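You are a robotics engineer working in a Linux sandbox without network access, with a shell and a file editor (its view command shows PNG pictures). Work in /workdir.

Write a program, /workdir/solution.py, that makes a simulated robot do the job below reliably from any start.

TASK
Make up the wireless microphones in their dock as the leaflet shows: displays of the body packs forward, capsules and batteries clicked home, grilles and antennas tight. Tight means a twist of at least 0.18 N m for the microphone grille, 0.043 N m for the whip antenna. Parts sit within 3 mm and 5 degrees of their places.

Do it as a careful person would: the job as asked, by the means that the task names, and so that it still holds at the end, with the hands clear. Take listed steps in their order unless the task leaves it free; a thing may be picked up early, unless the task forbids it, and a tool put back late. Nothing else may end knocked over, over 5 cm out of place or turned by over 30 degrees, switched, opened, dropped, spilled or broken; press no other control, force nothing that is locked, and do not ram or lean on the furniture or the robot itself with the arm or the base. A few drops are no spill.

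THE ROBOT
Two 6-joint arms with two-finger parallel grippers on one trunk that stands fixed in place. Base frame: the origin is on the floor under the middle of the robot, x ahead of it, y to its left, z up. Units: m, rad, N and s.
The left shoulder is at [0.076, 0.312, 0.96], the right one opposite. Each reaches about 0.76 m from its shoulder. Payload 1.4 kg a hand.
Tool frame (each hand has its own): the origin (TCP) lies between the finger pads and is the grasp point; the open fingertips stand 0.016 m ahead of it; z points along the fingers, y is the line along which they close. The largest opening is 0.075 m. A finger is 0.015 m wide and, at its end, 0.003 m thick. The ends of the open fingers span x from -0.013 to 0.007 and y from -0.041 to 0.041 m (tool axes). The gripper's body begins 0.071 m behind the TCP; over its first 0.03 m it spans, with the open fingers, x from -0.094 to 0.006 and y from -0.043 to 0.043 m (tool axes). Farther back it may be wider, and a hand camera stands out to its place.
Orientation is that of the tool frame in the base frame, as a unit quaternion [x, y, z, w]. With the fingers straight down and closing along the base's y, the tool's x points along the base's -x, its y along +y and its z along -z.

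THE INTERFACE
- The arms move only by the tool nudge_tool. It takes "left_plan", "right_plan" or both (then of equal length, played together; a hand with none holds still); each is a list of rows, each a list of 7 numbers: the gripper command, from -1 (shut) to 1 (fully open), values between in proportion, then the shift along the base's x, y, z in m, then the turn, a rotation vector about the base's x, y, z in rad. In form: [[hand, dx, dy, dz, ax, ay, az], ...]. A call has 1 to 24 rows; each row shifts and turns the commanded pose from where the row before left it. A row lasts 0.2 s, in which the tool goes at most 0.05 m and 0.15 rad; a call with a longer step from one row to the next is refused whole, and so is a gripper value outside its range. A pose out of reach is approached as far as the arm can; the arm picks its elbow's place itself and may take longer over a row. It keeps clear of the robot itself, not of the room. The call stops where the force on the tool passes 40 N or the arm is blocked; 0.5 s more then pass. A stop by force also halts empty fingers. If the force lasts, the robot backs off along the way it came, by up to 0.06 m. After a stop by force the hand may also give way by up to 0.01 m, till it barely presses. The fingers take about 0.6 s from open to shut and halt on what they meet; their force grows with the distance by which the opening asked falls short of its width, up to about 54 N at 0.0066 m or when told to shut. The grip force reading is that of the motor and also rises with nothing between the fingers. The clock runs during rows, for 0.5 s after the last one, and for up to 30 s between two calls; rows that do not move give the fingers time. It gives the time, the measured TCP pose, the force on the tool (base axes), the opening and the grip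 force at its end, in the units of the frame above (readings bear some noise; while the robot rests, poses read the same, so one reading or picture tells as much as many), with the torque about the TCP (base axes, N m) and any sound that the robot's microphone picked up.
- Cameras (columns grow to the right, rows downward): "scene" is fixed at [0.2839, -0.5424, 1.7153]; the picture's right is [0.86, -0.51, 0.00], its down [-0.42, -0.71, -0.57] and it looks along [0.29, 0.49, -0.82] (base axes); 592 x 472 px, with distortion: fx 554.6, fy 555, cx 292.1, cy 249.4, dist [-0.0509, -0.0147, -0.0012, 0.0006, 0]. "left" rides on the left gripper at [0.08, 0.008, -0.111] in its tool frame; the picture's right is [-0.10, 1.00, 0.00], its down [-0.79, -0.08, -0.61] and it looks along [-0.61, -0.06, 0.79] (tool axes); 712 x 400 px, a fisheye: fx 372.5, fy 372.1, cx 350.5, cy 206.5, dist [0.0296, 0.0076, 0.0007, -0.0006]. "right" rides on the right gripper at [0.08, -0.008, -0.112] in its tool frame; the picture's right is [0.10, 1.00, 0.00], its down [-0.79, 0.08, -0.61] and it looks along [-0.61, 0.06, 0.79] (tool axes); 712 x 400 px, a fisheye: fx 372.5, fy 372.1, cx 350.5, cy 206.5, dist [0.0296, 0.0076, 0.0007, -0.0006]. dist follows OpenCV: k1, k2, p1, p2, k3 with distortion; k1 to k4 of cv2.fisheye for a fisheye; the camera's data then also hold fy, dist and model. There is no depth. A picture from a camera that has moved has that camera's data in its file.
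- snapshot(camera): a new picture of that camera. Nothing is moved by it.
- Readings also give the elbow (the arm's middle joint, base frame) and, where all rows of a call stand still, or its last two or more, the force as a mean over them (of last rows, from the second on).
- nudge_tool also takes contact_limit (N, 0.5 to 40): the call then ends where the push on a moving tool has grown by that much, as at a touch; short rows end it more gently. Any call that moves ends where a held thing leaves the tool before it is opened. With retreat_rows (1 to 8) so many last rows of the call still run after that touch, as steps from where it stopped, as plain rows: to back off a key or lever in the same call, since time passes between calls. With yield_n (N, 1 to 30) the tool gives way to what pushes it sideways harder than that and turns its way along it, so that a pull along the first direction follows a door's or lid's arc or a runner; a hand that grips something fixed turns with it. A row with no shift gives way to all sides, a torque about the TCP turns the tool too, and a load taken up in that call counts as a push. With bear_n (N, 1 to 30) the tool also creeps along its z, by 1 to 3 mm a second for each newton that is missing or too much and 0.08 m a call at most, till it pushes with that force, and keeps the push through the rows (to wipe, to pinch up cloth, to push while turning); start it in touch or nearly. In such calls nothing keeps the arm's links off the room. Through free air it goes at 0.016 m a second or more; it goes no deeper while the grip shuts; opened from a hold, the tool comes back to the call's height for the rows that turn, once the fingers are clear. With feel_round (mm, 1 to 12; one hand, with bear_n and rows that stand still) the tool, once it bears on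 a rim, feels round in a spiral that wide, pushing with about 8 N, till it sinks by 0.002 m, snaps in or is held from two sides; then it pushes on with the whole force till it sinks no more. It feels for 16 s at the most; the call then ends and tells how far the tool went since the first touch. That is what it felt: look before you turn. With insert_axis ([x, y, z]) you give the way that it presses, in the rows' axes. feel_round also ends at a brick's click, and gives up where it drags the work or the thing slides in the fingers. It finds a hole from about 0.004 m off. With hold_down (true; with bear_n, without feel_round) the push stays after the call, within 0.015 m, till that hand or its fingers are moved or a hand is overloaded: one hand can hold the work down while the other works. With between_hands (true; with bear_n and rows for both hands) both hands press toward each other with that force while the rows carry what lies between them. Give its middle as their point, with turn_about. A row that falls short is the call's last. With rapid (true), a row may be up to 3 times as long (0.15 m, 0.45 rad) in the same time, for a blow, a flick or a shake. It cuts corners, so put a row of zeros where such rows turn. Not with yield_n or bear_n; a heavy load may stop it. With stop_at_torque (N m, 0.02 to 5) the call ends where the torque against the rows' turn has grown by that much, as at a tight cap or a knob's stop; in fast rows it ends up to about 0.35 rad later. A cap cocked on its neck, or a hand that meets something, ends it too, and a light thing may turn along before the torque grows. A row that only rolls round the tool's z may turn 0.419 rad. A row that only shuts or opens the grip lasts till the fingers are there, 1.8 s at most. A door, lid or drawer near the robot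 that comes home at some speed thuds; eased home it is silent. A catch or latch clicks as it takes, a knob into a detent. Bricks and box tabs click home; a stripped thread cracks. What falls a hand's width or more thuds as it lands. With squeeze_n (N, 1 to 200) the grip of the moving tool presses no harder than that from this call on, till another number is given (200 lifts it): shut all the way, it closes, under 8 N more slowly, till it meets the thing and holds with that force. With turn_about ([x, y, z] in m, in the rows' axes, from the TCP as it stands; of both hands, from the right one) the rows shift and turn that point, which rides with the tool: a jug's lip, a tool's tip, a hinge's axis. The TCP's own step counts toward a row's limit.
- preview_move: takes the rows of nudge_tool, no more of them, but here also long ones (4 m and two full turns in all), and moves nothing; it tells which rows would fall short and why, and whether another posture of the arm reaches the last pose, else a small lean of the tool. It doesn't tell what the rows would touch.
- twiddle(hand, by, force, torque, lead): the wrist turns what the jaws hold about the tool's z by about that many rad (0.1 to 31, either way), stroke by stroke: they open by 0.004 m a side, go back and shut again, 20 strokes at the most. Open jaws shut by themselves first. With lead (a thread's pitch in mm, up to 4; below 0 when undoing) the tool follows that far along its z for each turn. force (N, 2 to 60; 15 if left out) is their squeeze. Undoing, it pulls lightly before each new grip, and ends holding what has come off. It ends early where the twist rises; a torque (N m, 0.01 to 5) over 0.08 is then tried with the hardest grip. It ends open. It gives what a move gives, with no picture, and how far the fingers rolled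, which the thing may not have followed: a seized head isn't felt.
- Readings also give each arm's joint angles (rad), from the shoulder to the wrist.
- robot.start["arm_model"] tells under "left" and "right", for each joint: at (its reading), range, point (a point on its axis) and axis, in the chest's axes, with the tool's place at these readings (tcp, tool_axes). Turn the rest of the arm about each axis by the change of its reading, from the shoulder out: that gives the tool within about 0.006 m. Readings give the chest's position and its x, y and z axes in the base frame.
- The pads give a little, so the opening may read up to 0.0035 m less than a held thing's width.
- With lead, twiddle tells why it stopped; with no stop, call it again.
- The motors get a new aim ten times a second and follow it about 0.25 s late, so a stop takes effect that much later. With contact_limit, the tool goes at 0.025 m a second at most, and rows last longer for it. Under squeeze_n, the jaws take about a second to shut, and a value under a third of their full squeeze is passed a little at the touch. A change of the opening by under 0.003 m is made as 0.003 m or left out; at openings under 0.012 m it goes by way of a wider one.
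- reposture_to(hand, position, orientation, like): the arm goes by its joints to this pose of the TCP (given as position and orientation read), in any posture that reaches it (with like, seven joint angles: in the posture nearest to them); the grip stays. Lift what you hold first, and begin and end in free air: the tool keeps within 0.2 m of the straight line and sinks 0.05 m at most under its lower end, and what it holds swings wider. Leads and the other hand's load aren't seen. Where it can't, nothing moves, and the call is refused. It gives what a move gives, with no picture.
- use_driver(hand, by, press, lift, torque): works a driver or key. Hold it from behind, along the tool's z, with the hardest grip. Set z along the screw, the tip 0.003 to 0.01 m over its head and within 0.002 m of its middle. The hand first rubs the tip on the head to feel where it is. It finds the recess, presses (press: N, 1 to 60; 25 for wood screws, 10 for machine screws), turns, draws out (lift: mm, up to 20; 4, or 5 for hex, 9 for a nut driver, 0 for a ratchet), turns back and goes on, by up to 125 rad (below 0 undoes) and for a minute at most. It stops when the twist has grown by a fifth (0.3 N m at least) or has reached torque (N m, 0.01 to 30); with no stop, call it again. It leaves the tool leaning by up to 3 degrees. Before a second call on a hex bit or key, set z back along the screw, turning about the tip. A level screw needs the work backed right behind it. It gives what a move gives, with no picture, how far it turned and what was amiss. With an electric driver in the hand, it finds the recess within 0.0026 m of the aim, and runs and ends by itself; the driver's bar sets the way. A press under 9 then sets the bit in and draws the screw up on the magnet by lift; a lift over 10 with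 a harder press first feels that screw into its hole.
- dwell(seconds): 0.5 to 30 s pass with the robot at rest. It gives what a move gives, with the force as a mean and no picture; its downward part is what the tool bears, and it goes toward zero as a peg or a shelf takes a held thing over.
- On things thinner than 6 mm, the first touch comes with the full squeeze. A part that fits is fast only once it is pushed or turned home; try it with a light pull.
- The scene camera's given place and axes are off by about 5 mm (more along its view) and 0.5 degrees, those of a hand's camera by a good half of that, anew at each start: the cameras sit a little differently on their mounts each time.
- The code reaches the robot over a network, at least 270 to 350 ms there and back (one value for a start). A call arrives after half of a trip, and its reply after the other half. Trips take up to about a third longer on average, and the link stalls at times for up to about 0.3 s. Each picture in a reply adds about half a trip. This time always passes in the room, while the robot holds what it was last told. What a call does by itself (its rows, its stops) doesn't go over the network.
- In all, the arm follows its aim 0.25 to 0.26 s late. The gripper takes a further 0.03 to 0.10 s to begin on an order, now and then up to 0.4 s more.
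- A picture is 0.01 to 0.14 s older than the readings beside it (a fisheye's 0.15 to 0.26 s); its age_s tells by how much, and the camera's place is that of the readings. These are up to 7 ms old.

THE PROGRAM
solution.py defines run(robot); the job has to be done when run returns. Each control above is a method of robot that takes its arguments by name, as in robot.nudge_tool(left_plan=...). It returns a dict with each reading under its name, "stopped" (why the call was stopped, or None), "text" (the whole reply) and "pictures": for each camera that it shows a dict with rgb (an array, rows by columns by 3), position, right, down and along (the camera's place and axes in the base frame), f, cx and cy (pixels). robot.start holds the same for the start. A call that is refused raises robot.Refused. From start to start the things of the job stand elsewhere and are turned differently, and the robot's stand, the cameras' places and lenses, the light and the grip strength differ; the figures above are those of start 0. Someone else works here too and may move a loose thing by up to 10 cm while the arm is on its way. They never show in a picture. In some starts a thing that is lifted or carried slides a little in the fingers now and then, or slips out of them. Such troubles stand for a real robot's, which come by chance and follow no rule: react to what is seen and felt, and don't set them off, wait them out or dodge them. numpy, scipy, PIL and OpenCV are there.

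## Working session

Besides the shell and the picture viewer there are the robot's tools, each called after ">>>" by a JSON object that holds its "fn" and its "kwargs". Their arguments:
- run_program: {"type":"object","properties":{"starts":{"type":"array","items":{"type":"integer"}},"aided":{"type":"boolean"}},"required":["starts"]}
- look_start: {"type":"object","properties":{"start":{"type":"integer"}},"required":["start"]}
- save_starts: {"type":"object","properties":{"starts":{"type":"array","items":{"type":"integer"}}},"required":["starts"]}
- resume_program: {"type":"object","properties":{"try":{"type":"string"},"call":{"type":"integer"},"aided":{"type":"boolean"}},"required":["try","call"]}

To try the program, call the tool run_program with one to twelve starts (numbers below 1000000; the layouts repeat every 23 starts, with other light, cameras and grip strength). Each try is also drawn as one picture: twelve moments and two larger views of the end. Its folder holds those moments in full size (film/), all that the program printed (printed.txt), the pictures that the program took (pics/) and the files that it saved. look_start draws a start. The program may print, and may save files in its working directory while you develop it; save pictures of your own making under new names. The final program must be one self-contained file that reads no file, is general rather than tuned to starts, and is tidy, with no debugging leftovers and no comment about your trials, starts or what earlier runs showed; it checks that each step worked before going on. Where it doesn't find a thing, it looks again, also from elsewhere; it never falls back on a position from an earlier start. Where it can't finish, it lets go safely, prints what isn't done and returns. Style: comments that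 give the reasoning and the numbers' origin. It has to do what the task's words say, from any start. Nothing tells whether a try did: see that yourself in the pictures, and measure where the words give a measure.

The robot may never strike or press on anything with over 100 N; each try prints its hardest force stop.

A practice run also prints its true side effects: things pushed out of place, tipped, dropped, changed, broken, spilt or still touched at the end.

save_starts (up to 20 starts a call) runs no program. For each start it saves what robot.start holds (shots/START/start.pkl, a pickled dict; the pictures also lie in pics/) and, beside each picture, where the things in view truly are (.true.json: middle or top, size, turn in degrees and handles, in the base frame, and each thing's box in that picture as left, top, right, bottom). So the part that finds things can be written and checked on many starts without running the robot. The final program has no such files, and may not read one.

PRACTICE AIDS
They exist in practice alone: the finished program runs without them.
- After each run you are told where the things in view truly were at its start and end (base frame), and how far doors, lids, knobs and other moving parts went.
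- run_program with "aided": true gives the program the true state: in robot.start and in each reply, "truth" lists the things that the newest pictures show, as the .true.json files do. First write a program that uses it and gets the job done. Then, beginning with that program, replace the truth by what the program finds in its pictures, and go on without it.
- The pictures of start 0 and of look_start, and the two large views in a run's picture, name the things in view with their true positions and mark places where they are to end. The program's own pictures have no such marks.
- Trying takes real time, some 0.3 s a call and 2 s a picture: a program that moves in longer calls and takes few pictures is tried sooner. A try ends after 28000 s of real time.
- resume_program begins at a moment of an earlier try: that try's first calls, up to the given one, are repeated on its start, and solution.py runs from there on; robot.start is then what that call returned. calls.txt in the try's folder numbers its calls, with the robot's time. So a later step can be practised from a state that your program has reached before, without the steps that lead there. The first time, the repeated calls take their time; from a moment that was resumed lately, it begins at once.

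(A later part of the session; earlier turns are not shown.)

```bash
cd /workdir && dev/tr.sh 056 | cut -c1-260; grep -n "not where" -B8 -A4 runs/056_start138/dbg.txt | cut -c1-160; cat src/d_arm.py
```

```text
138: relocate beige pack [] 2.0 left 50.0 10 0;CH3 black pack: the beige pack NW;relocate beige pack [] 2.0 left 50.0 10 0;relocate battery [] 3.4 right 90.0 2 1;
146: 
147: CH1 capsule: a pose is out of reach of the right arm;CH1 capsule: the capsule has turned in the hand;
148: CH2 handle: the handle NW;relocate beige pack [] 2.2 right 20.0 10 0;CH3 black pack: the black pack took too many grasps;
153: CH1 handle: the left arm was stopped: it fell short;the left arm would come too near the robot itself;relocate black pack [] 2.1 right -14.999999999999998 8 0;relocate black pack [] 2.0 left 20.0 8 0;CH2 grille: the fingers did not get round the grille;
154: CH4 beige pack: the beige pack is gone from its place;7 CH4 beige pack: the beige pack NW;CH4 beige pack: the beige pack is gone from its place;CH4 beige pack: the beige pack NW;CH4 beige pack: the beige pack is gone from its place;CH4 beige pack: the bei
155: 
156: 
157: CH1 capsule: the left arm was stopped: stopped in row 3 (left hand): the arm was blocked (hand on so;CH1 capsule: the left arm was stopped: stopped in row 4 (left hand): the arm was blocked (hand on so;CH1 capsule: the dock is gone from its place;CH1 caps
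158: relocate capsule ['gap', 'skews'] 4.8 left -37.0 10 4;CH4 beige pack: the beige pack NW;drag right tilt 50 roll 102 [19.1  1.1 71.5] [-69.3  40.    0. ] batter(736 -276 749 y46 t90);
159: CH1 capsule: the capsule is gone from its place;CH4 beige pack: the right arm was stopped: stopped in row 5 (right hand): the held thing left the to;the beige pack slipped out of the right hand;
160: 
358-   register 148 of 198, 4 of 6, doubt 8
359-   look 133 [936] right 0.4s  
360-   result [0.  0.  0.5] true grille c=[0.689, 0.051, 0.927] z=[0.899, 0.955] yaw -49.0 tilt 0; est-true [-0.  -0.2 -0.7]
361-CHECKPOINT 936
362-== CH3 black pack  t=1634
363-   look 134 [939] right 0.9s  
364-  relocate beige pack [] 2.0 left 50.0 10 0
365-   look 135 [947] left 0.4s poor:beige pack 137/0.41, blue ring 21/0.44 
366:CH3 black pack: the beige pack is not where it was thought to be
367-   look 136 [952] scene 1.2s  
368-== CH3 black pack  t=1677
369-   look 137 [955] right 0.8s poor:grille 9/0.48 
370-  relocate beige pack [] 2.0 left 50.0 10 0


# ----------------------------------------------------------------------------
# An arm: where it truly is, and how to bring it to a true pose
# ----------------------------------------------------------------------------
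WIDEST = 0.075
STIFFNESS = np.array([80.0, 80.0, 80.0, 10.0, 10.0, 10.0])  # N m / rad
HAND_MASS_AT = np.array([-0.04, 0.0, -0.11])
PLAY = spread_of(0.5, 0.1)  # what the arm's error model leaves unexplained
# Postures of the left arm; the right one's are their mirror images. At home it is out of the scene
# camera's sight and above the leaflet; from the overviews its camera covers its half of the table.
HOME = np.array([0.8, -0.2, 1.7, 1.3, 0.0, 0.0])
OVERVIEWS = np.array([[-0.6, 0.2, 1.6, 1.2, 0.8, 1.6], [-0.4, -0.2, 1.8, 1.2, 0.2, 1.8],
                      [-0.7, 0.0, 1.55, 1.3, 0.0, 0.0], [0.3, 0.4, 1.1, 1.3, 0.4, 1.8]])
MIRROR = {'left': np.ones(6), 'right': np.array([-1, 1, 1, 1, -1, -1])}


class Trouble(Exception):
    """A step didn't go as planned; look again and start it anew."""


class NoWay(Trouble):
    """No plan was found. Only a new look could change that."""


def levers(side, q, at=HAND_MASS_AT):
    """The torque on each joint per newton that bears down at a point of the tool."""
    shoulder, elbow, pitch, wrist, tool = arm_frames(side, q)
    point = tool[..., :3, :3] @ at + tool[..., :3, 3]
    joints = ((shoulder, 1, 1), (elbow, 1, 1), (pitch, 1, 1), (wrist, 0, -1), (wrist, 2, 1))
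    torques = [sign * np.sum(f[..., :3, axis] * np.cross(UP, point - f[..., :3, 3]), -1) for f, axis, sign in joints]
    return np.stack([0 * torques[0]] + torques, -1)


class Lag:
    """How far each joint comes to rest from its command (rad), learnt from every free move.

    Weight that the motors don't allow for pulls it one way; friction, which grows with the load on the
    joint, holds it back either way. The first guesses come from moving each joint to and fro.
    """
    PASSING = np.array([1.0, 2.5, 2.5, 2.5, 1.5, 1.5]) * MM
    SCATTER = np.array([1.0, 2.5, 2.5, 3.0, 2.0, 2.0]) * MM  # joints stick and slip

    def __init__(self, side):
        self.side, self.estimate = side, Estimate()
        add = lambda spread, mean=0: self.estimate.add(np.array(spread) * MM, np.array(mean) * MM)
        self.fixed, self.droop = add([1, 5, 6, 4, 2, 1], [0, -5, 2, -1, 0, 0]), add([0, 15, 20, 40, 40, 40])
        self.rub = add([1, 2, 2, 2, 1.2, 1.2], [3.5, 6, 4, 4, 4, 4.5])
        self.rub_loaded = add([0, 5, 6, 15, 15, 10], [0, 18, 6, 20, 10, 0])
        self.passing, self.weight = self.estimate.add(self.PASSING), add([0])
        self.drift = self.estimate.add(spread_of(2, 0.3))

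    def rates(self, q, lean):
        H, lever = np.zeros((6, len(self.estimate.x))), levers(self.side, q)
        H[:, self.fixed] = H[:, self.passing] = np.eye(6)
        H[:, self.droop], H[:, self.rub], H[:, self.rub_loaded] = np.diag(lever), np.diag(lean), np.diag(lean * abs(lever))
        H[:, self.weight] = (jacobian(self.side, q)[2] / STIFFNESS)[:, None]
        return H

    def at(self, q, lean):
        return self.rates(q, lean) @ self.estimate.x

    def learn(self, q, lean, lag, travelled):
        """The robot's aim slowly drifts from the sum of all rows, which looks like lag too. Gives the new drift."""
        H = self.rates(q, lean)
        H[:, self.drift], self.estimate.x[self.drift] = np.linalg.pinv(jacobian(self.side, q), 0.005), 0
        self.estimate.fade(self.passing, np.exp(-0.1 - travelled / 0.3), self.PASSING)
        self.estimate.loosen(self.drift, spread_of(0.15, 0.025) * np.sqrt(0.1 + travelled))
        self.estimate.observe(H, lag, self.SCATTER, credible=8)  # beyond that, the hand has more likely touched something
        return self.estimate.x[self.drift]

    def carry(self, newtons):
        self.estimate.reset(self.weight, [0.4 * newtons], newtons)


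class Arm:
    """Also a frame of the estimate: the tool as it truly lies.

    The readings come from the motors. Against pictures, the true tool follows from them to about half a
    millimetre with a shifted and tilted base, an offset and some backlash in each joint, and a sag
    that grows with the torque on it. The means and spreads below are those found so; the filter
    learns the rest from each picture.
    """

    shape = None

    def __init__(self, robot, side, estimate):
        self.robot, self.side, self.estimate = robot, side, estimate
        self.base = Frame(estimate, None, shift(BASE[side]) @ rot_y(-0.015), spread_of((10, 6, 5), (0.3, 0.4, 0.4)))
        self.offset = estimate.add(np.array([10, 10, 10, 45, 40, 35]) * MM)
        self.backlash = estimate.add(np.full(6, 0.6 * MM), np.array([-2.1, -0.4, 0, 0, -1.0, -0.8]) * MM)
        self.sag = estimate.add(np.array([0, 8, 15, 25, 30, 5]) * MM, np.array([0, 23, 0, 60, 105, 0]) * MM)
        self.tip = estimate.add(spread_of(1.0, 0.2))
        self.play = estimate.add(PLAY)
        self.lean, self.lag = np.zeros(6), Lag(side)
        self.grip, self.load, self.q, self.partner, self.heard = 1.0, None, None, None, ''
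        self.take(robot.start)
        self.home, self.goal, self.command = HOME * MIRROR[side], self.q, self.q
        self.aim, self.aim_unsure = self.read, False
        self.reserve = 0.0  # room that the robot has been found to want round itself beyond the usual
        self.lens = robot.start['pictures'][side]
        self.mount = inverse(self.read) @ camera_pose(self.lens)
        self.camera = Frame(estimate, self, self.mount, spread_of(2.5, 0.35))

    def take(self, reply):
        """Note the readings of a reply."""
        side = self.side
        angles, mirror = reply[side + '_joint angles'], 1 if side == 'left' else -1
        self.angles = np.array([-mirror * angles[0], angles[1], angles[3], angles[4],
                                mirror * (angles[5] - np.pi / 2), -mirror * angles[6]])
        self.time, self.width = reply['time'], reply[side + '_width']
        self.force = np.array(reply[side + '_contact_force'])
        self.torque = np.array(reply[side + '_wrist_torque'])
        self.set_read(pose(Rotation.from_quat(reply[side + '_orientation']).as_matrix(), reply[side + '_position']))

    def set_read(self, read):
        """Joint angles from both kinds of reading: the pose alone fixes a stretched elbow poorly."""
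        J = jacobian(self.side, self.angles)
        weight = np.array([1 / 0.1] * 3 + [1 / 0.5] * 3) ** 2
        miss = gap(read, tool_at(self.side, self.angles))
        q = self.angles + np.linalg.solve(J.T @ (J * weight[:, None]) + np.eye(6) / 2.0 ** 2, J.T @ (weight * miss))
        if self.q is not None:
            self.estimate.fade(self.play, np.exp(-np.linalg.norm(q - self.q) / 0.4), PLAY)
        self.read, self.q = read, q

    def bend(self, q):
        x = self.estimate.x
        return x[self.offset] + x[self.backlash] * self.lean + x[self.sag] * levers(self.side, q)

    def ends(self):
        x = self.estimate.x
        return self.base.T @ shift(-BASE[self.side]), small_move(x[self.tip] + x[self.play])

    def tool(self, q):
        """The true tool pose at these joint readings."""
        return self.frames(q)[-1]

    def joints(self, T):
        """The joint readings at which the tool truly has this pose."""
        base, tip = self.ends()
        q = joints_for(self.side, inverse(base) @ T @ inverse(tip))
        stretched = q[..., 2] < ELBOW_BEND
        q = q - self.bend(q)
        q[..., 2] -= stretched
        return q

    @property
    def T(self):
        return self.tool(self.q)

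    @property
    def parked(self):
        return np.abs(self.goal - self.home).max() < 0.1

    def rates(self):
        T = self.T
        J = adjoint(np.eye(3), T[:3, 3]) @ jacobian(self.side, self.q)
        A = self.base.rates()
        A[:, self.offset], A[:, self.backlash], A[:, self.sag] = J, J * self.lean, J * levers(self.side, self.q)
        A[:, self.tip] = A[:, self.play] = adjoint(T[:3, :3], T[:3, 3])
        return A

    def row_to(self, command):
        """Rows that bring the robot's aim to these joint angles."""
        self.command = np.clip(command, JOINT_LOW + 0.004, JOINT_HIGH - 0.004)
        target = tool_at(self.side, self.command)
        step, self.aim = gap(target, self.aim), target
        parts = int(max(np.linalg.norm(step[:3]) / 0.049, np.linalg.norm(step[3:]) / 0.149)) + 1
        return [[self.grip, *(step / parts)]] * parts

    def jacobian_at(self, point, q=None):
        """How a point that rides with the tool shifts for each joint."""
        q = self.q if q is None else q
        J = jacobian(self.side, q)
        return J[:3] + np.cross(J[3:].T, point - self.tool(q)[:3, 3]).T

    def rows(self, path, speed=1.0, push=None):
        """Rows that lead the joints along a path, each commanded ahead by its friction lag.

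        `push` is (force, point) or one such for each waypoint: the joints are commanded so far beyond
        the path that their springs add up to just that force there, without a sideways share.
        """
        if joint_room(np.asarray(path)).min() < -0.02:
            raise Trouble('a pose is out of reach of the %s arm' % self.side)
        rows, at, turned_at = [], self.q, self.q.copy()
        threshold = np.array([1.0, 2.0, 3.0, 3.0, 2.0, 3.0]) * MM
        pushes = push if isinstance(push, list) else [push] * len(path)
        for q, push in zip(path, pushes):
            step = gap(tool_at(self.side, q), tool_at(self.side, at))
            count = max(np.linalg.norm(step[:3]) / 0.04, np.linalg.norm(step[3:]) / 0.12, np.abs(q - at).max() / 0.12)
            for k in np.linspace(0, 1, int(count / speed) + 2)[1:]:
                now = at + k * (q - at)
                flip = (np.abs(now - turned_at) > threshold) & (np.sign(now - turned_at) != self.lean)
                self.lean = np.where(flip, np.sign(now - turned_at), self.lean)
                turned_at = np.where((now - turned_at) * self.lean > 0, now, turned_at)
                spring = 0 if push is None else push[0] @ self.jacobian_at(push[1], now) / STIFFNESS
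                rows += self.row_to(now + self.lag.at(now, self.lean) + spring)
            at = q
        self.goal = at
        return rows

    def lose_aim(self):
        """The robot has changed its aim by itself. Take it to be what would hold the arm where it is."""
        self.goal, self.command = self.q, self.q + self.lag.at(self.q, self.lean)
        self.aim, self.aim_unsure = tool_at(self.side, self.command), True
        self.lag.estimate.reset(self.lag.drift, spread_of(2, 0.3))

    def take_back(self, rows):
        """These last rows are not going to be played."""
        for row in reversed(rows):
            self.aim = moved(self.aim, -np.array(row[1:]))
        self.goal, self.command = self.q, joints_for(self.side, self.aim)

    def play_rows(self, rows, **options):
        """The robot cuts short a row that would take it too near itself, and the rows after it then go astray.
        So longer moves are previewed, and any shortfall ends a move."""
        for first in range(0, len(rows), 24):
            name, last = self.side + '_plan', first + 24
            try:
                warning = self.robot.preview_move(**{name: rows[first:last]})['text'] if len(rows) > 3 else ''
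                if '(row 1:' in warning and first == 0:
                    last = 3  # it is too near already, and has to get away
                elif 'short by' in warning:
                    self.take_back(rows[first:])
                    self.reserve += 5 * MM
                    raise Trouble('the %s arm would come too near the robot itself' % self.side)
                reply = self.robot.nudge_tool(**{name: rows[first:last]}, **options)
            except self.robot.Refused as refusal:
                self.take_back(rows[first:])
                raise Trouble('the %s arm refused a move: %s' % (self.side, refusal)) from refusal
            self.take(reply)
            self.partner.take(reply)
            self.heard += reply.get('heard') or ''
            if reply['stopped'] or 'short by' in warning + reply['text']:
                self.lose_aim()
                self.reserve += 5 * MM * (not reply['stopped'])
                raise Trouble('the %s arm was stopped: %s' % (self.side, reply['stopped'] or 'it fell short'))

    def follow(self, path, speed=1.0, push=None, free=True, rest=0):
        """Go along a path of joint readings. After a move in free air, learn from where it ended."""
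        start = self.q
        self.play_rows(self.rows(path, speed, push) + [[self.grip] + [0.0] * 6] * rest)
        if not free:
            return
        surprise = gap(self.aim, tool_at(self.side, self.q + self.lag.at(self.q, self.lean)))
        if self.aim_unsure:
            self.lose_aim()
            self.aim_unsure = False
        elif np.linalg.norm(surprise[:3]) > (0.028 if self.load else 0.018) or np.linalg.norm(surprise[3:]) > 0.07:
            # Friction, and a load's unknown weight, explain a third of that at most: the arm has met something.
            print('   [%d] surprise' % self.robot.n, surprise * 1e3, 'q', self.q * 100, 'F', self.force)  # DEV
            self.goal, self.aim_unsure = self.q, True
            raise Trouble('the %s arm did not get where it was sent' % self.side)
        else:
            drift = self.lag.learn(self.q, self.lean, self.command - self.q, np.linalg.norm(self.q - start))
            self.aim = moved(self.aim, -drift)
            self.command = self.command - np.linalg.pinv(jacobian(self.side, self.command), 0.005) @ drift

    def give_at(self, point):
        """How a point of the tool shifts for each newton on it, as a matrix."""
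        J = self.jacobian_at(point)
        return J / STIFFNESS @ J.T

    def allow_for_strain(self):
        """Under a light push, the links bend by a millimetre or two more than the motors read."""
        self.estimate.loosen(self.play, spread_of(1.0, 0.3))

    def trim(self, change):
        """Move only some joints. The others' commands stay, so friction holds them just where they are."""
        lean, self.lean = self.lean, np.where(change != 0, np.sign(change), self.lean)
        slack = self.lag.at(self.q, self.lean) - self.lag.at(self.q, lean)
        half = self.row_to(self.command + slack)
        self.play_rows(half + self.row_to(self.command + change))
        self.goal = self.q

    def line(self, T, start=None):
        """Joint readings along a straight line of the tool to a true pose."""
        start = self.tool(self.goal) if start is None else start
        step = gap(T, start)
        count = int(max(np.linalg.norm(step[:3]) / 0.012, np.linalg.norm(step[3:]) / 0.06)) + 1
        return self.joints(np.array([moved(start, step * k / count) for k in range(1, count + 1)]))

    def go(self, T, speed=0.4, within=None, point=(0, 0, 0)):
        """Go straight to a true pose; then correct till a point of the tool is `within` that of its place."""
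        self.follow(self.line(T), speed)
        for _ in range(4 if within else 0):
            miss = place(T, point) - place(self.T, point)
            if max(np.hypot(*miss[:2]), abs(miss[2])) < within and np.abs(gap(T, self.T)[3:]).max() < DEG:
                break
            self.follow([self.joints(T)])

    def open_to(self, width):
        self.grip = float(np.clip(2 * width / WIDEST - 1, -1, 1))
        self.play_rows([[self.grip] + [0.0] * 6])

    def shut(self, squeeze):
        self.grip = -1.0
        self.play_rows([[self.grip] + [0.0] * 6] * 3, squeeze_n=squeeze)

    def frames(self, q, as_read=False):
        """Shoulder, elbow, pitch joint, wrist and tool as they truly lie, or as the robot itself takes them to."""
        if as_read:
            return arm_frames(self.side, q)
        base, tip = self.ends()
        *links, tool = (base @ f for f in arm_frames(self.side, q + self.bend(q)))
        return *links, tool @ tip

    def bodies(self, T=None, width=None):
        """The hand's shapes with their poses, as it is now or for another tool pose and opening."""
        T, width = self.T if T is None else T, self.width if width is None else width
        return [(PALM, T)] + [(shape, T @ shift(0, sign * width / 2, 0)) for shape, sign in zip(FINGERS, (-1, 1))]

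    def balls(self, frames=None):
        """Centres and radii of balls that enclose the camera, its strut, the gripper's motor, the wrist's and the links.

        Their sizes are fitted to the places at which previews say that the arms would meet.
        """
        shoulder, elbow, pitch, wrist, tool = frames or self.frames(self.q)
        camera = self.mount[:3, 3]
        groups = [(tool, 0.022, [camera - 0.009 * self.mount[:3, 2]]),
                  (tool, 0.012, [(x, camera[1], -0.112) for x in (0.02, 0.04, 0.06)]),
                  (tool, 0.034, [(-0.044, 0, z) for z in (-0.115, -0.15)]),
                  (wrist, 0.036, [(x, 0, 0) for x in (0, -0.036, -0.073)]),
                  (pitch, 0.036, [(0, 0, 0.037)]), (pitch, 0.052, [(0, 0, 0)]),
                  (elbow, 0.058, [(-0.035 * (1 - k), 0, k * FOREARM) for k in np.arange(6) / 6]),
                  (shoulder, 0.068, [(0, 0, k * UPPER_ARM) for k in np.arange(4) / 4])]
        return (np.concatenate([place(frame, centres) for frame, _, centres in groups], -2),
                np.array([radius for _, radius, centres in groups for _ in centres]))
```

```bash
cd /workdir && export OPENBLAS_NUM_THREADS=1 PYTHONPATH=$PYTHONPATH:dev && cat > /tmp/e.py <<'E'
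from ed import *
between('src/e_sight.py','    def retrace(','    def find(','''    def retrace(self, arm, thing, length, share):
        """Seek, in the last picture, a thing that has slid in its seat or in the hand by more than edges can bridge.

        Its present pose, with that `share` of so much edge found, has to be clearly beaten. Gives the share afterwards.
        """
        def possible(poses):
            return (shape.distance(place(inverse(poses) @ parent.T, [PAD]))[..., 0] < 8 * MM) | (parent not in self.arms)

        def merit(T, length, agreed):
            # Both measures add up to 1.5 for a true pose and 0.8 by chance; a short outline may match anywhere.
            return np.sqrt(length) * (agreed + canvas.outlined(shape, T, T[None])[0] - 0.8)

        view, shape, parent = self.view, thing.shape, thing.parent
        slides = thing.slide * self.rng.standard_t(4, (2500, 6))
        if parent in self.arms:
            slides[:, :3] -= self.rng.triangular(-0.015, 0.01, 0.045, (2500, 1)) * parent.T[2, :3] * [1, 0, 1]  # mostly it sinks
        about = shift(place(thing.local, shape.centre) if thing.pivot is None else thing.pivot)
        poses = parent.T @ about @ np.array([small_move(d) for d in slides]) @ inverse(about) @ thing.local
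        canvas, screens, found = Canvas(view), self.screens(view, [thing]), None
        for body in screens:
            at, depth = canvas.covered(*body)
            canvas.depth.flat[at] = depth
        evidence = np.where(possible(poses), canvas.outlined(shape, thing.T, poses), -np.inf)
        pixels, to_beat = view.project(place(poses, shape.skin[::10])), max(merit(thing.T, length, share), 0) + 2.3
        for _ in range(10):
            best = evidence.argmax()
            T, length, agreed = fit_alone(view, shape, poses[best], spread_of(1.0, 2.5), screens)
            if agreed > 0.5 and possible(T) and (rating := merit(T, length, agreed)) > to_beat:
                found, to_beat = T, rating
            evidence[np.abs(pixels - pixels[best]).max((1, 2)) < 6] = -np.inf
        if found is None:
            return share
        slide = gap(inverse(parent.T) @ found, thing.origin) * (thing.slide > 0)
        print('   retrace', thing.name, '%.2f -> %.1f' % (share, to_beat), gap(inverse(parent.T) @ found, thing.local) * 1e3)  # DEV
        thing.rest_on(parent, moved(thing.origin, slide), thing.freedom, thing.pivot)
        thing.loosen(0.3 * thing.slide, thing.pivot)
        return self.fit(view, arm.camera, [t for t in self.things if self.in_view(view, t)] + self.fingers[arm]).get(thing, (0, 0))[1]

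''')
edit('src/e_sight.py',
("reached = reach_to(xy) < REACH + 2 * shape.radius","reached = reach_to(xy) < REACH + 0.5 * (shape is LEAFLET)"),
("REACH, CELL = 0.76, 0.01","REACH, CELL = 0.8, 0.01"))
edit('src/g_skills.py',
("self.world.retrace(arm, thing, share)","self.world.retrace(arm, thing, length, share)"),
("""        self.tour(till_found=not first)
""","""        self.tour(till_found=not first)
        # What no clear picture has borne out may be something else, and would keep the true thing from being sought.
        for thing in [t for t in world.things if t.loose and t.shape is not LEAFLET]:
            try:
                self.clear_up(thing, 2 * CLEAR_GRAIN)
            except Trouble:
                self.tour(till_found=True)
"""),
("""        self.clicked, self.turned = False, 0.0

""","""        self.clicked, self.turned = False, 0.0
        # A grasp that has been tried costs more from then on, so that what fails isn't done over and over.
        self.tried = shape in GRASPS and np.zeros((2, len(GRASPS[shape].cost)))

"""),
("plan_legs(start, goal, stops))), None)","plan_legs(start, goal, stops, seat.tried))), None)"),
("""            on_table = thing.parent is None
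""","""            on_table = thing.parent is None
            seat.tried[a, g] += 0.5
            seat.tried[a, g % len(TILTS)::len(TILTS)] += 0.3
"""),
("""        \"\"\"Lower the tool to a pose, unless the held thing meets the table before.\"\"\"
        self.creep(arm, lambda height: shift(0, 0, height) @ tool, -MM, 0)
        self.relax(arm)
""","""        \"\"\"Lower the tool to a pose, unless the held thing meets something before. Gives how far it stays above.\"\"\"
        self.creep(arm, lambda height: shift(0, 0, height) @ tool, -MM, 0)
        self.relax(arm)
        return (arm.T - tool)[2, 3]
"""),
("""        self.lower(arm, self.tool_for(arm, shift(0, 0, drop) @ T))
""","""        # If this happens twice running, it is rather the thing that hangs lower than it seems.
        self.balked = self.lower(arm, self.tool_for(arm, shift(0, 0, drop) @ T)) > 9 * MM and not self.balked
        if self.balked:
            self.world.bare[np.linalg.norm(CELLS - T[:3, 3], axis=-1) < 0.06] = False
            self.withdraw(arm, shift(0, 0, 0.04) @ arm.T)
            raise Trouble('something lies where the %s was to be put' % arm.load.name)
"""),
("self.world, self.seen = world, {}","self.world, self.seen, self.balked = world, {}, False"))
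edit('src/f_plan.py',
('''def plan_legs(start, goal, stops):
    """The cheapest chain of (arm index, grasp index, from, to) between two stations, or None."""''',
'''def plan_legs(start, goal, stops, tolls):
    """The cheapest chain of (arm index, grasp index, from, to) between two stations, or None. `tolls` add to each arm's grasps."""'''),
("grasp_cost = start.grasps.cost\n","grasp_cost = start.grasps.cost + tolls\n"))
edit('src/h_fitting.py',
('''    def press(self, arm, tool, point):
        """Bear straight down with a point of the tool from the pose `tool`, ever harder, till a click is heard."""''',
'''    def press(self, arm, tool, point, travel):
        """Bear straight down with a point of the tool from the pose `tool`, ever harder, till a click is heard.

        That is due after about this `travel`, and the links give by up to a millimetre more for each newton.
        """'''),
("slid = np.linalg.norm((place(arm.T, point) - top)[:2]) > 9 * MM","slid = np.linalg.norm((place(arm.T, point) - top)[:2]) > 9 * MM or top[2] - height() > travel + (12 + force) * MM"),
("self.press(arm, tool(-PRESS_HOVER), FINGER_EDGE)","self.press(arm, tool(-PRESS_HOVER), FINGER_EDGE, seat.miss(thing)[1])"))
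edit('src/i_job.py',
("thing.local[:3, 3])\n            height = 0","thing.local[:3, 3], height)\n            height = 0"),
("""        self.clear_up(seat.base)
        if seat.part is None:
""","""        self.clear_up(seat.base)
        if seat.part:
            self.inspect(seat.part)  # the last attempt may have knocked it off
        else:
"""))
E
python3 /tmp/e.py; grep -n "FINGERS = " -B12 -A4 src/b_shapes.py; grep -h "   press [0-9]" runs/056_start1{38,46,48,53,56,58,60}/dbg.txt | python3 -c "
import sys,re
last=None
for l in sys.stdin:
    v=[float(x) for x in re.findall(r'-?\d+\.?\d*',l)[:4]]
    if 'snap' in l or 'click' in l: print(v[0],v[3],l.split(']')[-1].strip(),end=' | ')
"
```

```text
173-HAND_COLOUR = (38, 38, 38)
174-
175-
176-def finger(sign):
177-    def section(z, back, inner, outer):
178-        return [(x, sign * y, z) for x in (6.5, back) for y in (inner, outer)]
179-    tip, kink = section(16.5, -3.5, 0, 2.5), section(-8, -22.5, 1, 8)
180-    root = section(-49, -54, 4.4, 25) + section(-60, -62, 4.8, 25)
181-    slide = brick((-94, 5), (0, sign * 25), (-72, -60), HAND_COLOUR, trust=0)
182-    return Shape('finger', [Solid(tip + kink, HAND_COLOUR), Solid(kink + root, HAND_COLOUR, trust=0), slide])
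183-
184-
185:FINGERS = [finger(-1), finger(1)]
186-PALM = Shape('palm', [brick((-94, 6), (-45, 45), (-101, -60), HAND_COLOUR, trust=0)])
187-FINGER_SKINS = [skin(f.solids, lambda p: 4 * MM + 0.14 * np.linalg.norm(p)) for f in FINGERS]
188-PALM_SKIN = skin(PALM.solids, lambda p: 18 * MM)
189-
14.0 -9.4 snap | 16.0 -13.5 snap | 8.0 -29.2 snap | 16.0 -36.5 snap | 18.0 -13.6 snap | 14.0 -9.8 snap | 8.0 -27.3 snap | 18.0 -37.3 snap | 14.0 -7.8 snap | 12.0 -7.7 snap | 8.0 -27.0 snap | 14.0 -36.1 snap | 14.0 -5.8 snap | 14.0 -4.2 snap | 14.0 -30.4 snap | 10.0 -27.3 snap | 14.0 -7.5 snap | 14.0 -7.3 snap | 14.0 -31.5 snap | 12.0 -29.4 snap | 14.0 -6.5 snap | 14.0 -7.9 snap | 12.0 -30.6 snap | 6.0 -26.9 snap | 14.0 -7.3 snap | 14.0 -7.0 snap | 16.0 -33.5 snap | 14.0 -32.9 snap | 
```

```bash
cd /workdir && export OPENBLAS_NUM_THREADS=1 PYTHONPATH=$PYTHONPATH:dev && cat > /tmp/e.py <<'E'
from ed import *
edit('src/b_shapes.py',("FINGERS = [finger(-1), finger(1)]\n","FINGERS = [finger(-1), finger(1)]\nPAD = (0, 0, 5 * MM)  # the middle between the pads\n"))
edit('src/g_skills.py',("""            self.world.bare[np.linalg.norm(CELLS - T[:3, 3], axis=-1) < 0.06] = False
""","""            spot = np.linalg.norm(CELLS - T[:3, 3], axis=-1) < 0.06
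            self.world.bare[spot] = self.world.searched[spot] = False
"""))
E
python3 /tmp/e.py; dev/build.sh dev/full.py; python3 dev/lint.py; cat dev/full.py dev/build.sh; cat > dev/t53.py <<'E'
# replay RUN with its own source (SRC) up to the retrace after look K, then ask the present retrace: t53.py RUN SRC K..
import sys,glob,re,builtins,copy
from offline import *
run,src=sys.argv[1:3]; want=list(map(int,sys.argv[3:])); d='runs/'+run
G={}; exec(compile(''.join(open(f).read() for f in sorted(glob.glob(src+'/[a-y]_*.py'))+['dev/dbg.py']),'old','exec'),G); globals().update(G)
new=open('src/e_sight.py').read(); new=new[new.index('    def retrace('):new.index('    def find(')].replace('def retrace','def retrace2').replace("        thing.rest_on(parent, moved","        return\n        thing.rest_on(parent, moved")
G['PAD']=(0,0,.005); exec('class X:\n'+new,G)
start,log=read_log(d); call=next(n for n,name,kw,r,k in log if name=='snapshot' and k==want[0])
n=max(int(k) for k in re.findall(r'CHECKPOINT (\d+)',open(d+'/dbg.txt').read()) if int(k)<call)
robot=Spy(Tape(run,n)); job=restore(robot,run,n); G['print']=lambda *a,**k:0; G['checkpoint']=lambda *a:0; old=Sight.retrace
def rt(w,arm,thing,share):
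    if LOOKS[0] in want:
        rng=w.rng; G['print']=builtins.print; builtins.print('look',LOOKS[0],job.seen[thing])
        for s in range(5): w.rng=np.random.default_rng(s); G['X'].retrace2(w,arm,thing,*job.seen[thing])
        w.rng=rng; G['print']=lambda *a,**k:0
        if LOOKS[0]==want[-1]: raise SystemExit
    return old(w,arm,thing,share)
Sight.retrace=rt; job.work()
E
(python3 dev/t53.py 056_start157 dev/src_056 67 68; python3 dev/t53.py 056_start147 dev/src_056 72 73 ) > /tmp/o1 2>&1 & (python3 dev/t53.py 056_start159 dev/src_056 76 78 79;  python3 dev/t53.py 056_start155 dev/src_056 71 74 80) > /tmp/o2 2>&1; wait; cat /tmp/o1 /tmp/o2
```

```text
def run(robot):
    job = Job(Spy(robot)); job.work()
    builtins.print('t=%.0f calls=%d looks=%d undone=%s' % (job.world.robot.t, job.world.robot.n, LOOKS[0], [s.name for s in job.seats if not s.done]))
#!/bin/sh
cd /workdir; cat src/[a-y]_*.py dev/dbg.py "$@" > solution.py; python3 -m py_compile solution.py
look 67 (np.float64(38.46689031980898), np.float64(0.6017776610918736))
look 68 (np.float64(61.599999999999994), np.float64(0.24350649350649348))
look 72 (np.float64(35.1830250061659), np.float64(0.6550459029240012))
look 73 (np.float64(65.0), np.float64(0.19384615384615386))
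look 76 (np.float64(31.0), np.float64(0.20967741935483872))
look 78 (np.float64(11.0), np.float64(0.13636363636363635))
look 79 (np.float64(37.058648597121504), np.float64(0.728574867732689))
look 71 (np.float64(50.0), np.float64(0.72))
   retrace capsule 0.72 -> 6.4 [  6.5  -1.1   2.8  32.6 320.4  33.3]
look 74 (np.float64(63.0), np.float64(0.6190476190476191))
look 80 (np.float64(66.0), np.float64(0.5606060606060606))
```

```bash
cd /workdir && export OPENBLAS_NUM_THREADS=1 PYTHONPATH=$PYTHONPATH:dev && cat > dev/rp.py <<'E'
# helper: replay RUN with source SRC from the last checkpoint before look K
import sys,glob,re,builtins
from offline import *
def setup(run,src,look):
    d='runs/'+run; G={}; s=''.join(open(f).read() for f in sorted(glob.glob(src+'/[a-y]_*.py'))+['dev/dbg.py']); open('/tmp/old.py','w').write(s); exec(compile(s,'/tmp/old.py','exec'),G)
    start,log=read_log(d); call=next(n for n,name,kw,r,k in log if name=='snapshot' and k==look)
    n=max(int(k) for k in re.findall(r'CHECKPOINT (\d+)',open(d+'/dbg.txt').read()) if int(k)<call)
    robot=G['Spy'](Tape(run,n)); job=G['restore'](robot,run,n); G['print']=lambda *a,**k:0; G['checkpoint']=lambda *a:0
    return G,job
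P=builtins.print
E
cat > /tmp/x.py <<'E'
from rp import *
G,job=setup('056_start155','dev/src_056',68); globals().update(G)
def gv(s,arm,points,cost,busy=()):
    w=s.world; P('tool',arm.partner.T[:3,3]*1e3,arm.partner.T[:3,2]*10,'q',arm.partner.q*100)
    for b in (busy,()):
        qs=list(islice(w.viewpoints(arm,np.array(points),cost,b),10)); P(len(qs),[bool(w.route(arm,q)) for q in qs[:5]])
    raise SystemExit
Hands.go_and_view=gv; job.work()
E
python3 /tmp/x.py; for d in runs/056_*; do awk '/^== /{n=$2" "$3" "$4} / look /{a=b;b=c;c=$4} / hop /{ if(b==c && a==c) print FILENAME, n}' $d/dbg.txt | uniq -c; done
```

```text
tool [597.2  96.5 957.8] [ 5.4  4.7 -6.9] q [-60.  109.9  54.9 124.7  71.9 189.1]
0 []
1 [True]
      1 runs/056_start153/dbg.txt CH3 battery t=2473
      1 runs/056_start153/dbg.txt CH4 battery t=2599
      4 runs/056_start155/dbg.txt CH1 capsule t=354
      1 runs/056_start156/dbg.txt CH4 beige pack
      1 runs/056_start158/dbg.txt CH3 battery t=2409
      1 runs/056_start160/dbg.txt CH2 handle t=137
```

```bash
cd /workdir && export OPENBLAS_NUM_THREADS=1 PYTHONPATH=$PYTHONPATH:dev && cat > /tmp/x.py <<'E'
from rp import *
import time
for run,pat in (('155','CH1 capsule'),('153','CH3 battery'),('153','CH4 battery'),('156','CH4 beige'),('158','CH3 battery'),('160','CH2 handle')):
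    txt=open('runs/056_start%s/dbg.txt'%run).read(); txt=txt[txt.index('== '+pat):]; k=int(re.findall(r'look (\d+)',txt[:txt.index(' hop ')])[-1])
    G,job=setup('056_start'+run,'dev/src_056',k); globals().update(G); old=Hands.go_and_view
    def gv(s,arm,points,cost,busy=()):
        if not len(busy): return old(s,arm,points,cost)
        w=s.world; out=[]
        for pts in (points,points+.015*UP,points[:1],points[:1]+.02*UP,points[:1]+.04*UP):
            t=time.time(); qs=list(islice(w.viewpoints(arm,np.array(pts),cost,busy),10)); out.append((len(qs),[int(bool(w.route(arm,q))) for q in qs[:4]],round(time.time()-t,1)))
        P(run,pat,out); raise SystemExit
    Hands.go_and_view=gv
    try: job.work()
    except SystemExit as e: P(e)
E
python3 /tmp/x.py
```

```text
155 CH1 capsule [(0, [], 0.4), (0, [], 0.4), (0, [], 0.4), (0, [], 0.4), (2, [1, 1], 0.4)]

153 CH3 battery [(0, [], 0.5), (0, [], 0.5), (0, [], 0.5), (0, [], 0.5), (1, [1], 0.5)]

153 CH4 battery [(0, [], 0.5), (3, [1, 1, 1], 0.6), (0, [], 0.5), (3, [1, 1, 1], 0.6), (2, [1, 1], 0.5)]

156 CH4 beige [(0, [], 0.6), (0, [], 0.6), (4, [1, 1, 1, 1], 1.5), (0, [], 0.5), (0, [], 0.6)]

158 CH3 battery [(0, [], 0.5), (0, [], 0.5), (0, [], 0.5), (0, [], 0.6), (1, [1], 0.6)]

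160 CH2 handle [(0, [], 0.5), (0, [], 0.5), (0, [], 0.5), (0, [], 0.5), (1, [1], 0.5)]
```

```bash
cd /workdir && export OPENBLAS_NUM_THREADS=1 PYTHONPATH=$PYTHONPATH:dev && cat > /tmp/e.py <<'E'
from ed import *
edit('src/e_sight.py',("""            # Both measures add up to 1.5 for a true pose and 0.8 by chance; a short outline may match anywhere.
            return np.sqrt(length) * (agreed + canvas.outlined(shape, T, T[None])[0] - 0.8)
""","""            # Both measures add up to 1.5 for a true pose and 0.8 by chance. A short outline may match anywhere, and turns are rare.
            return np.sqrt(length) * (agreed + canvas.outlined(shape, T, T[None])[0] - 0.8) - 4 * np.linalg.norm(gap(T, thing.T)[3:])
"""),("share), 0) + 2.3","share), 0) + 2"))
edit('src/g_skills.py',("""        came = self.go_and_view(arm.partner, points, lambda azimuth, elevation, distance: (
            10 * distance + 3 * np.cos(azimuth - heading) ** 2 + 2 * np.abs(elevation - 20 * DEG)), busy)
        return [arm.partner, arm] if came else [arm]
""","""        # Where the points themselves are hidden, what stands just above them tells nearly as much.
        came = any(self.go_and_view(arm.partner, spots, lambda azimuth, elevation, distance: (
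            10 * distance + 3 * np.cos(azimuth - heading) ** 2 + 2 * np.abs(elevation - 20 * DEG)), busy)
            for spots in (points, points[:1] + 0.02 * UP, points[:1] + 0.04 * UP))
        return [arm.partner, arm] if came else [arm]
"""))
E
python3 /tmp/e.py; dev/build.sh dev/full.py; python3 dev/lint.py; cat dev/dryall.sh; sed -n 1,200p dev/dry.py | head -90; (timeout 280 python3 dev/dry.py 10 > /tmp/o1 2>&1 & timeout 280 python3 dev/dry.py -f0.03 16 >/tmp/o2 2>&1; wait); tail -n 8 /tmp/o1 /tmp/o2 | cut -c1-200
```

```text
#!/bin/sh
# results appear in /tmp/dry.txt as they come
cd /workdir; O=""; L=""; for a in "$@"; do case $a in -*) O="$O $a";; *) L="$L $a";; esac; done; L=${L:-$(seq 0 22)}; : > /tmp/dry.txt
echo $L | tr ' ' '\n' | xargs -P2 -I{} sh -c "timeout 500 python3 dev/dry.py $O {} >> /tmp/dry.txt 2>&1 || echo L{} TIMEOUT >> /tmp/dry.txt"; echo END >> /tmp/dry.txt
cut -c1-${W:-500} /tmp/dry.txt | sort -V
# kinematic dry run of the whole job from a surveyed state: python3 dev/dry.py [-v] [-fP] layouts...
import os; os.environ['OPENBLAS_NUM_THREADS']='1'
from fnd import *
import traceback
STARTS={n%23:n for n in (23,24,25,26,27,28,30,31,32,33,34,50,52,58,59,60,61,62,64,65,66,67,68,40)}
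class DryRobot:
    class Refused(Exception): pass
    def __init__(s,start): s.start,s.n,s.t,s.truth,s.looks=start,0,0.,None,0
def surveyed(L):
    """A job whose world is the replayed survey of layout L."""
    p=f'/workdir/dev/cache/{L}.pkl'
    if not os.path.exists(p):
        if L==17: w=World(Fake(17)); w.bare=pickle.load(open('/workdir/dev/cache/16.pkl','rb'))[3]
        else: w=replay(STARTS[L])
        things_from_truth(w,w.robot.truth) if w.lost else None
        for t in w.all(ANTENNA): t.parent or t.rest_on(w.all(HOLDER)[0],inverse(w.all(HOLDER)[0].T)@t.T,RESTING)
        st=dict(w.robot.start); st.pop('truth',None)
        pickle.dump((st,w.estimate.x,w.estimate.cov,w.bare,[(t.name,t.T,t.parent is not None) for t in w.things],[(a.base.T,) for a in w.arms]),open(p,'wb'))
    st,x,cov,bare,things,_=pickle.load(open(p,'rb')); job=Job(DryRobot(st)); w=job.world; w.bare=bare
    n=next(i for i in range(len(x)) if i==np.r_[np.arange(len(x))[w.arms[1].play]].max())+1
    w.estimate.x[:n]=x[:n]
    for name,T,on in sorted(things,key=lambda t:t[2]):
        t=next(t for t in w.lost if t.name==name); w.lost.remove(t); w.things.append(t); t.grain=0
        H=w.all(HOLDER)[0] if on else None
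        t.rest_on(H,inverse(H.T)@T if on else T,RESTING)
    for a in w.arms: a.set_read(tool_at(a.side,a.home)); a.q=a.goal=a.command=a.home; a.aim=a.read
    w.all(DOCK)[0].seat=job.dock; job.dock.done=True
    return job,w
def seat_it(w,seat,thing):
    thing.seat=seat; thing.rest_on(seat.below.part,seat.home,seat.fit.play); seat.done=True
S=type('S',(),dict(w=None,p=0,rng=None,log=[],hidden={},v=False))
def note(*a,**k):
    s=' '.join(map(str,a))
    if S.v: print(s) if not s.startswith(('   stroke sq','   hop','   set in','   lowered','   seen','   creep','   result','CHECK')) else 0
    elif (not s.startswith((' ','==','CHECK')) or s.startswith(('  relocate','  drag l','  drag rig'))) and s not in S.log: S.log.append(s[:24] if 'reloc' in s else s)
def d_look(w,arm=None):
    w.robot.t+=1.5; w.robot.n+=1; w.robot.looks+=1
    view=w.view=View(arm.lens if arm else w.robot.start['pictures']['scene'],(arm.camera if arm else w.scene).T)
    for t,T in list(S.hidden.items()):
        if view.shows(view.project(T[:3,3])) and arm:
            del S.hidden[t]
            if t in w.lost: w.lost.remove(t); w.things.append(t)
            t.rest_on(None,T,RESTING)
    return {t:(50,.9) for t in w.things if w.in_view(view,t)}
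def d_play(a,rows,**o): a.robot.t+=.2*len(rows)+.9*(len(rows)//24+1); a.robot.n+=len(rows)//24+1
def put(a,q): a.q=a.goal=np.array(q); a.read=tool_at(a.side,a.q)
def d_follow(a,path,speed=1.,push=None,free=True,rest=0):
    P=np.vstack([a.q,path]); d_play(a,a.rows(path,speed,push)); w=S.w
    if free:
        fine=np.vstack([np.linspace(p,q,int(abs(q-p).max()/.03)+2) for p,q in zip(P,P[1:])])
        r=np.concatenate([w.room(a,fine[k:k+100],a.width) for k in range(0,len(fine),100)])
        if r.min()<min(-.002,r[0]-.001): 
            q=fine[r.argmin()][None]; who=max([None]+w.things,key=lambda t:w.room(a,q,a.width,instead={t:None})[0])
            note('HIT %s %.0f at %d/%d in %s'%(who and who.name,r.min()*1e3,r.argmin(),len(r),'<'.join('%s'%f.name for f in traceback.extract_stack()[-2:-6:-1])))
    put(a,path[-1])
    if a.load and len(P)>1 and abs(P[-1]-P[0]).max()>.3 and S.rng.random()<S.p and not a.load.seat:
        t=a.load; c=w.places(t); T=c[S.rng.integers(len(c))]; S.hidden[t]=T; a.width=0; note('(slip %s)'%t.name)
    elif free and S.rng.random()<S.p/30: note('(held back)'); raise Trouble('injected')
def d_trim(a,change): d_play(a,[0,0]); put(a,a.q+change)
def d_open(a,width): a.grip=float(np.clip(2*width/WIDEST-1,-1,1)); a.width=min(width,WIDEST); d_play(a,[0]*3); a.torque=np.zeros(3); a.partner.torque=np.zeros(3)
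def d_shut(a,sq): a.grip=-1.; a.width=a.width if a.load else 0; d_play(a,[0]*6)
def d_grip(h,a,t,width,sq,excess=0):
    a.shut(sq); a.width=width-.002; a.torque=np.array([0,0,.05+.4*(sq>20)])
def d_press(h,a,tool,point): a.robot.t+=15; put(a,a.joints(tool)); return True
def stub():
    G['print']=note; G['checkpoint']=lambda *a:0
    World.look=d_look; Arm.follow,Arm.trim,Arm.open_to,Arm.shut,Arm.play_rows=d_follow,d_trim,d_open,d_shut,d_play
    Hands.grip=d_grip; Fitter.press=d_press
if __name__=='__main__':
    stub(); S.v='-v' in sys.argv; S.p=next((float(a[2:]) for a in sys.argv if a.startswith('-f')),0)
    first=next((int(a[2:]) for a in sys.argv if a.startswith('-s')),0)
    for L in (int(a) for a in sys.argv[1:] if a[0]!='-'):
        job,w=surveyed(L); S.w,S.log,S.hidden,S.rng=w,[],{},np.random.default_rng(L+int(S.p*1000)); t0=time.process_time()
        for seat in job.seats[1:first]: seat_it(w,seat,min(job.loose(seat),key=lambda t:np.linalg.norm(t.middle-seat.at(0)[:3,3])))
        try: job.work()
        except Exception: S.log.append('CRASH '+" ; ".join(l.strip() for l in traceback.format_exc().splitlines() if "^^" not in l)[-500:])
        print('L%d cpu %.0f t %.0f looks %d:'%(L,time.process_time()-t0,w.robot.t,w.robot.looks),' | '.join(S.log),flush=True)
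==> /tmp/o1 <==
L10 cpu 18 t 309 looks 59: CRASH  File "/workdir/dev/dry.py", line 75, in <module> ; try: job.work() ; File "/tmp/all.py", line 3259, in work ; self.attend_to(seat) ; File "/tmp/all.py", line 3229, in

==> /tmp/o2 <==
L16 cpu 20 t 340 looks 64: CRASH  File "/workdir/dev/dry.py", line 75, in <module> ; try: job.work() ; File "/tmp/all.py", line 3259, in work ; self.attend_to(seat) ; File "/tmp/all.py", line 3229, in
```

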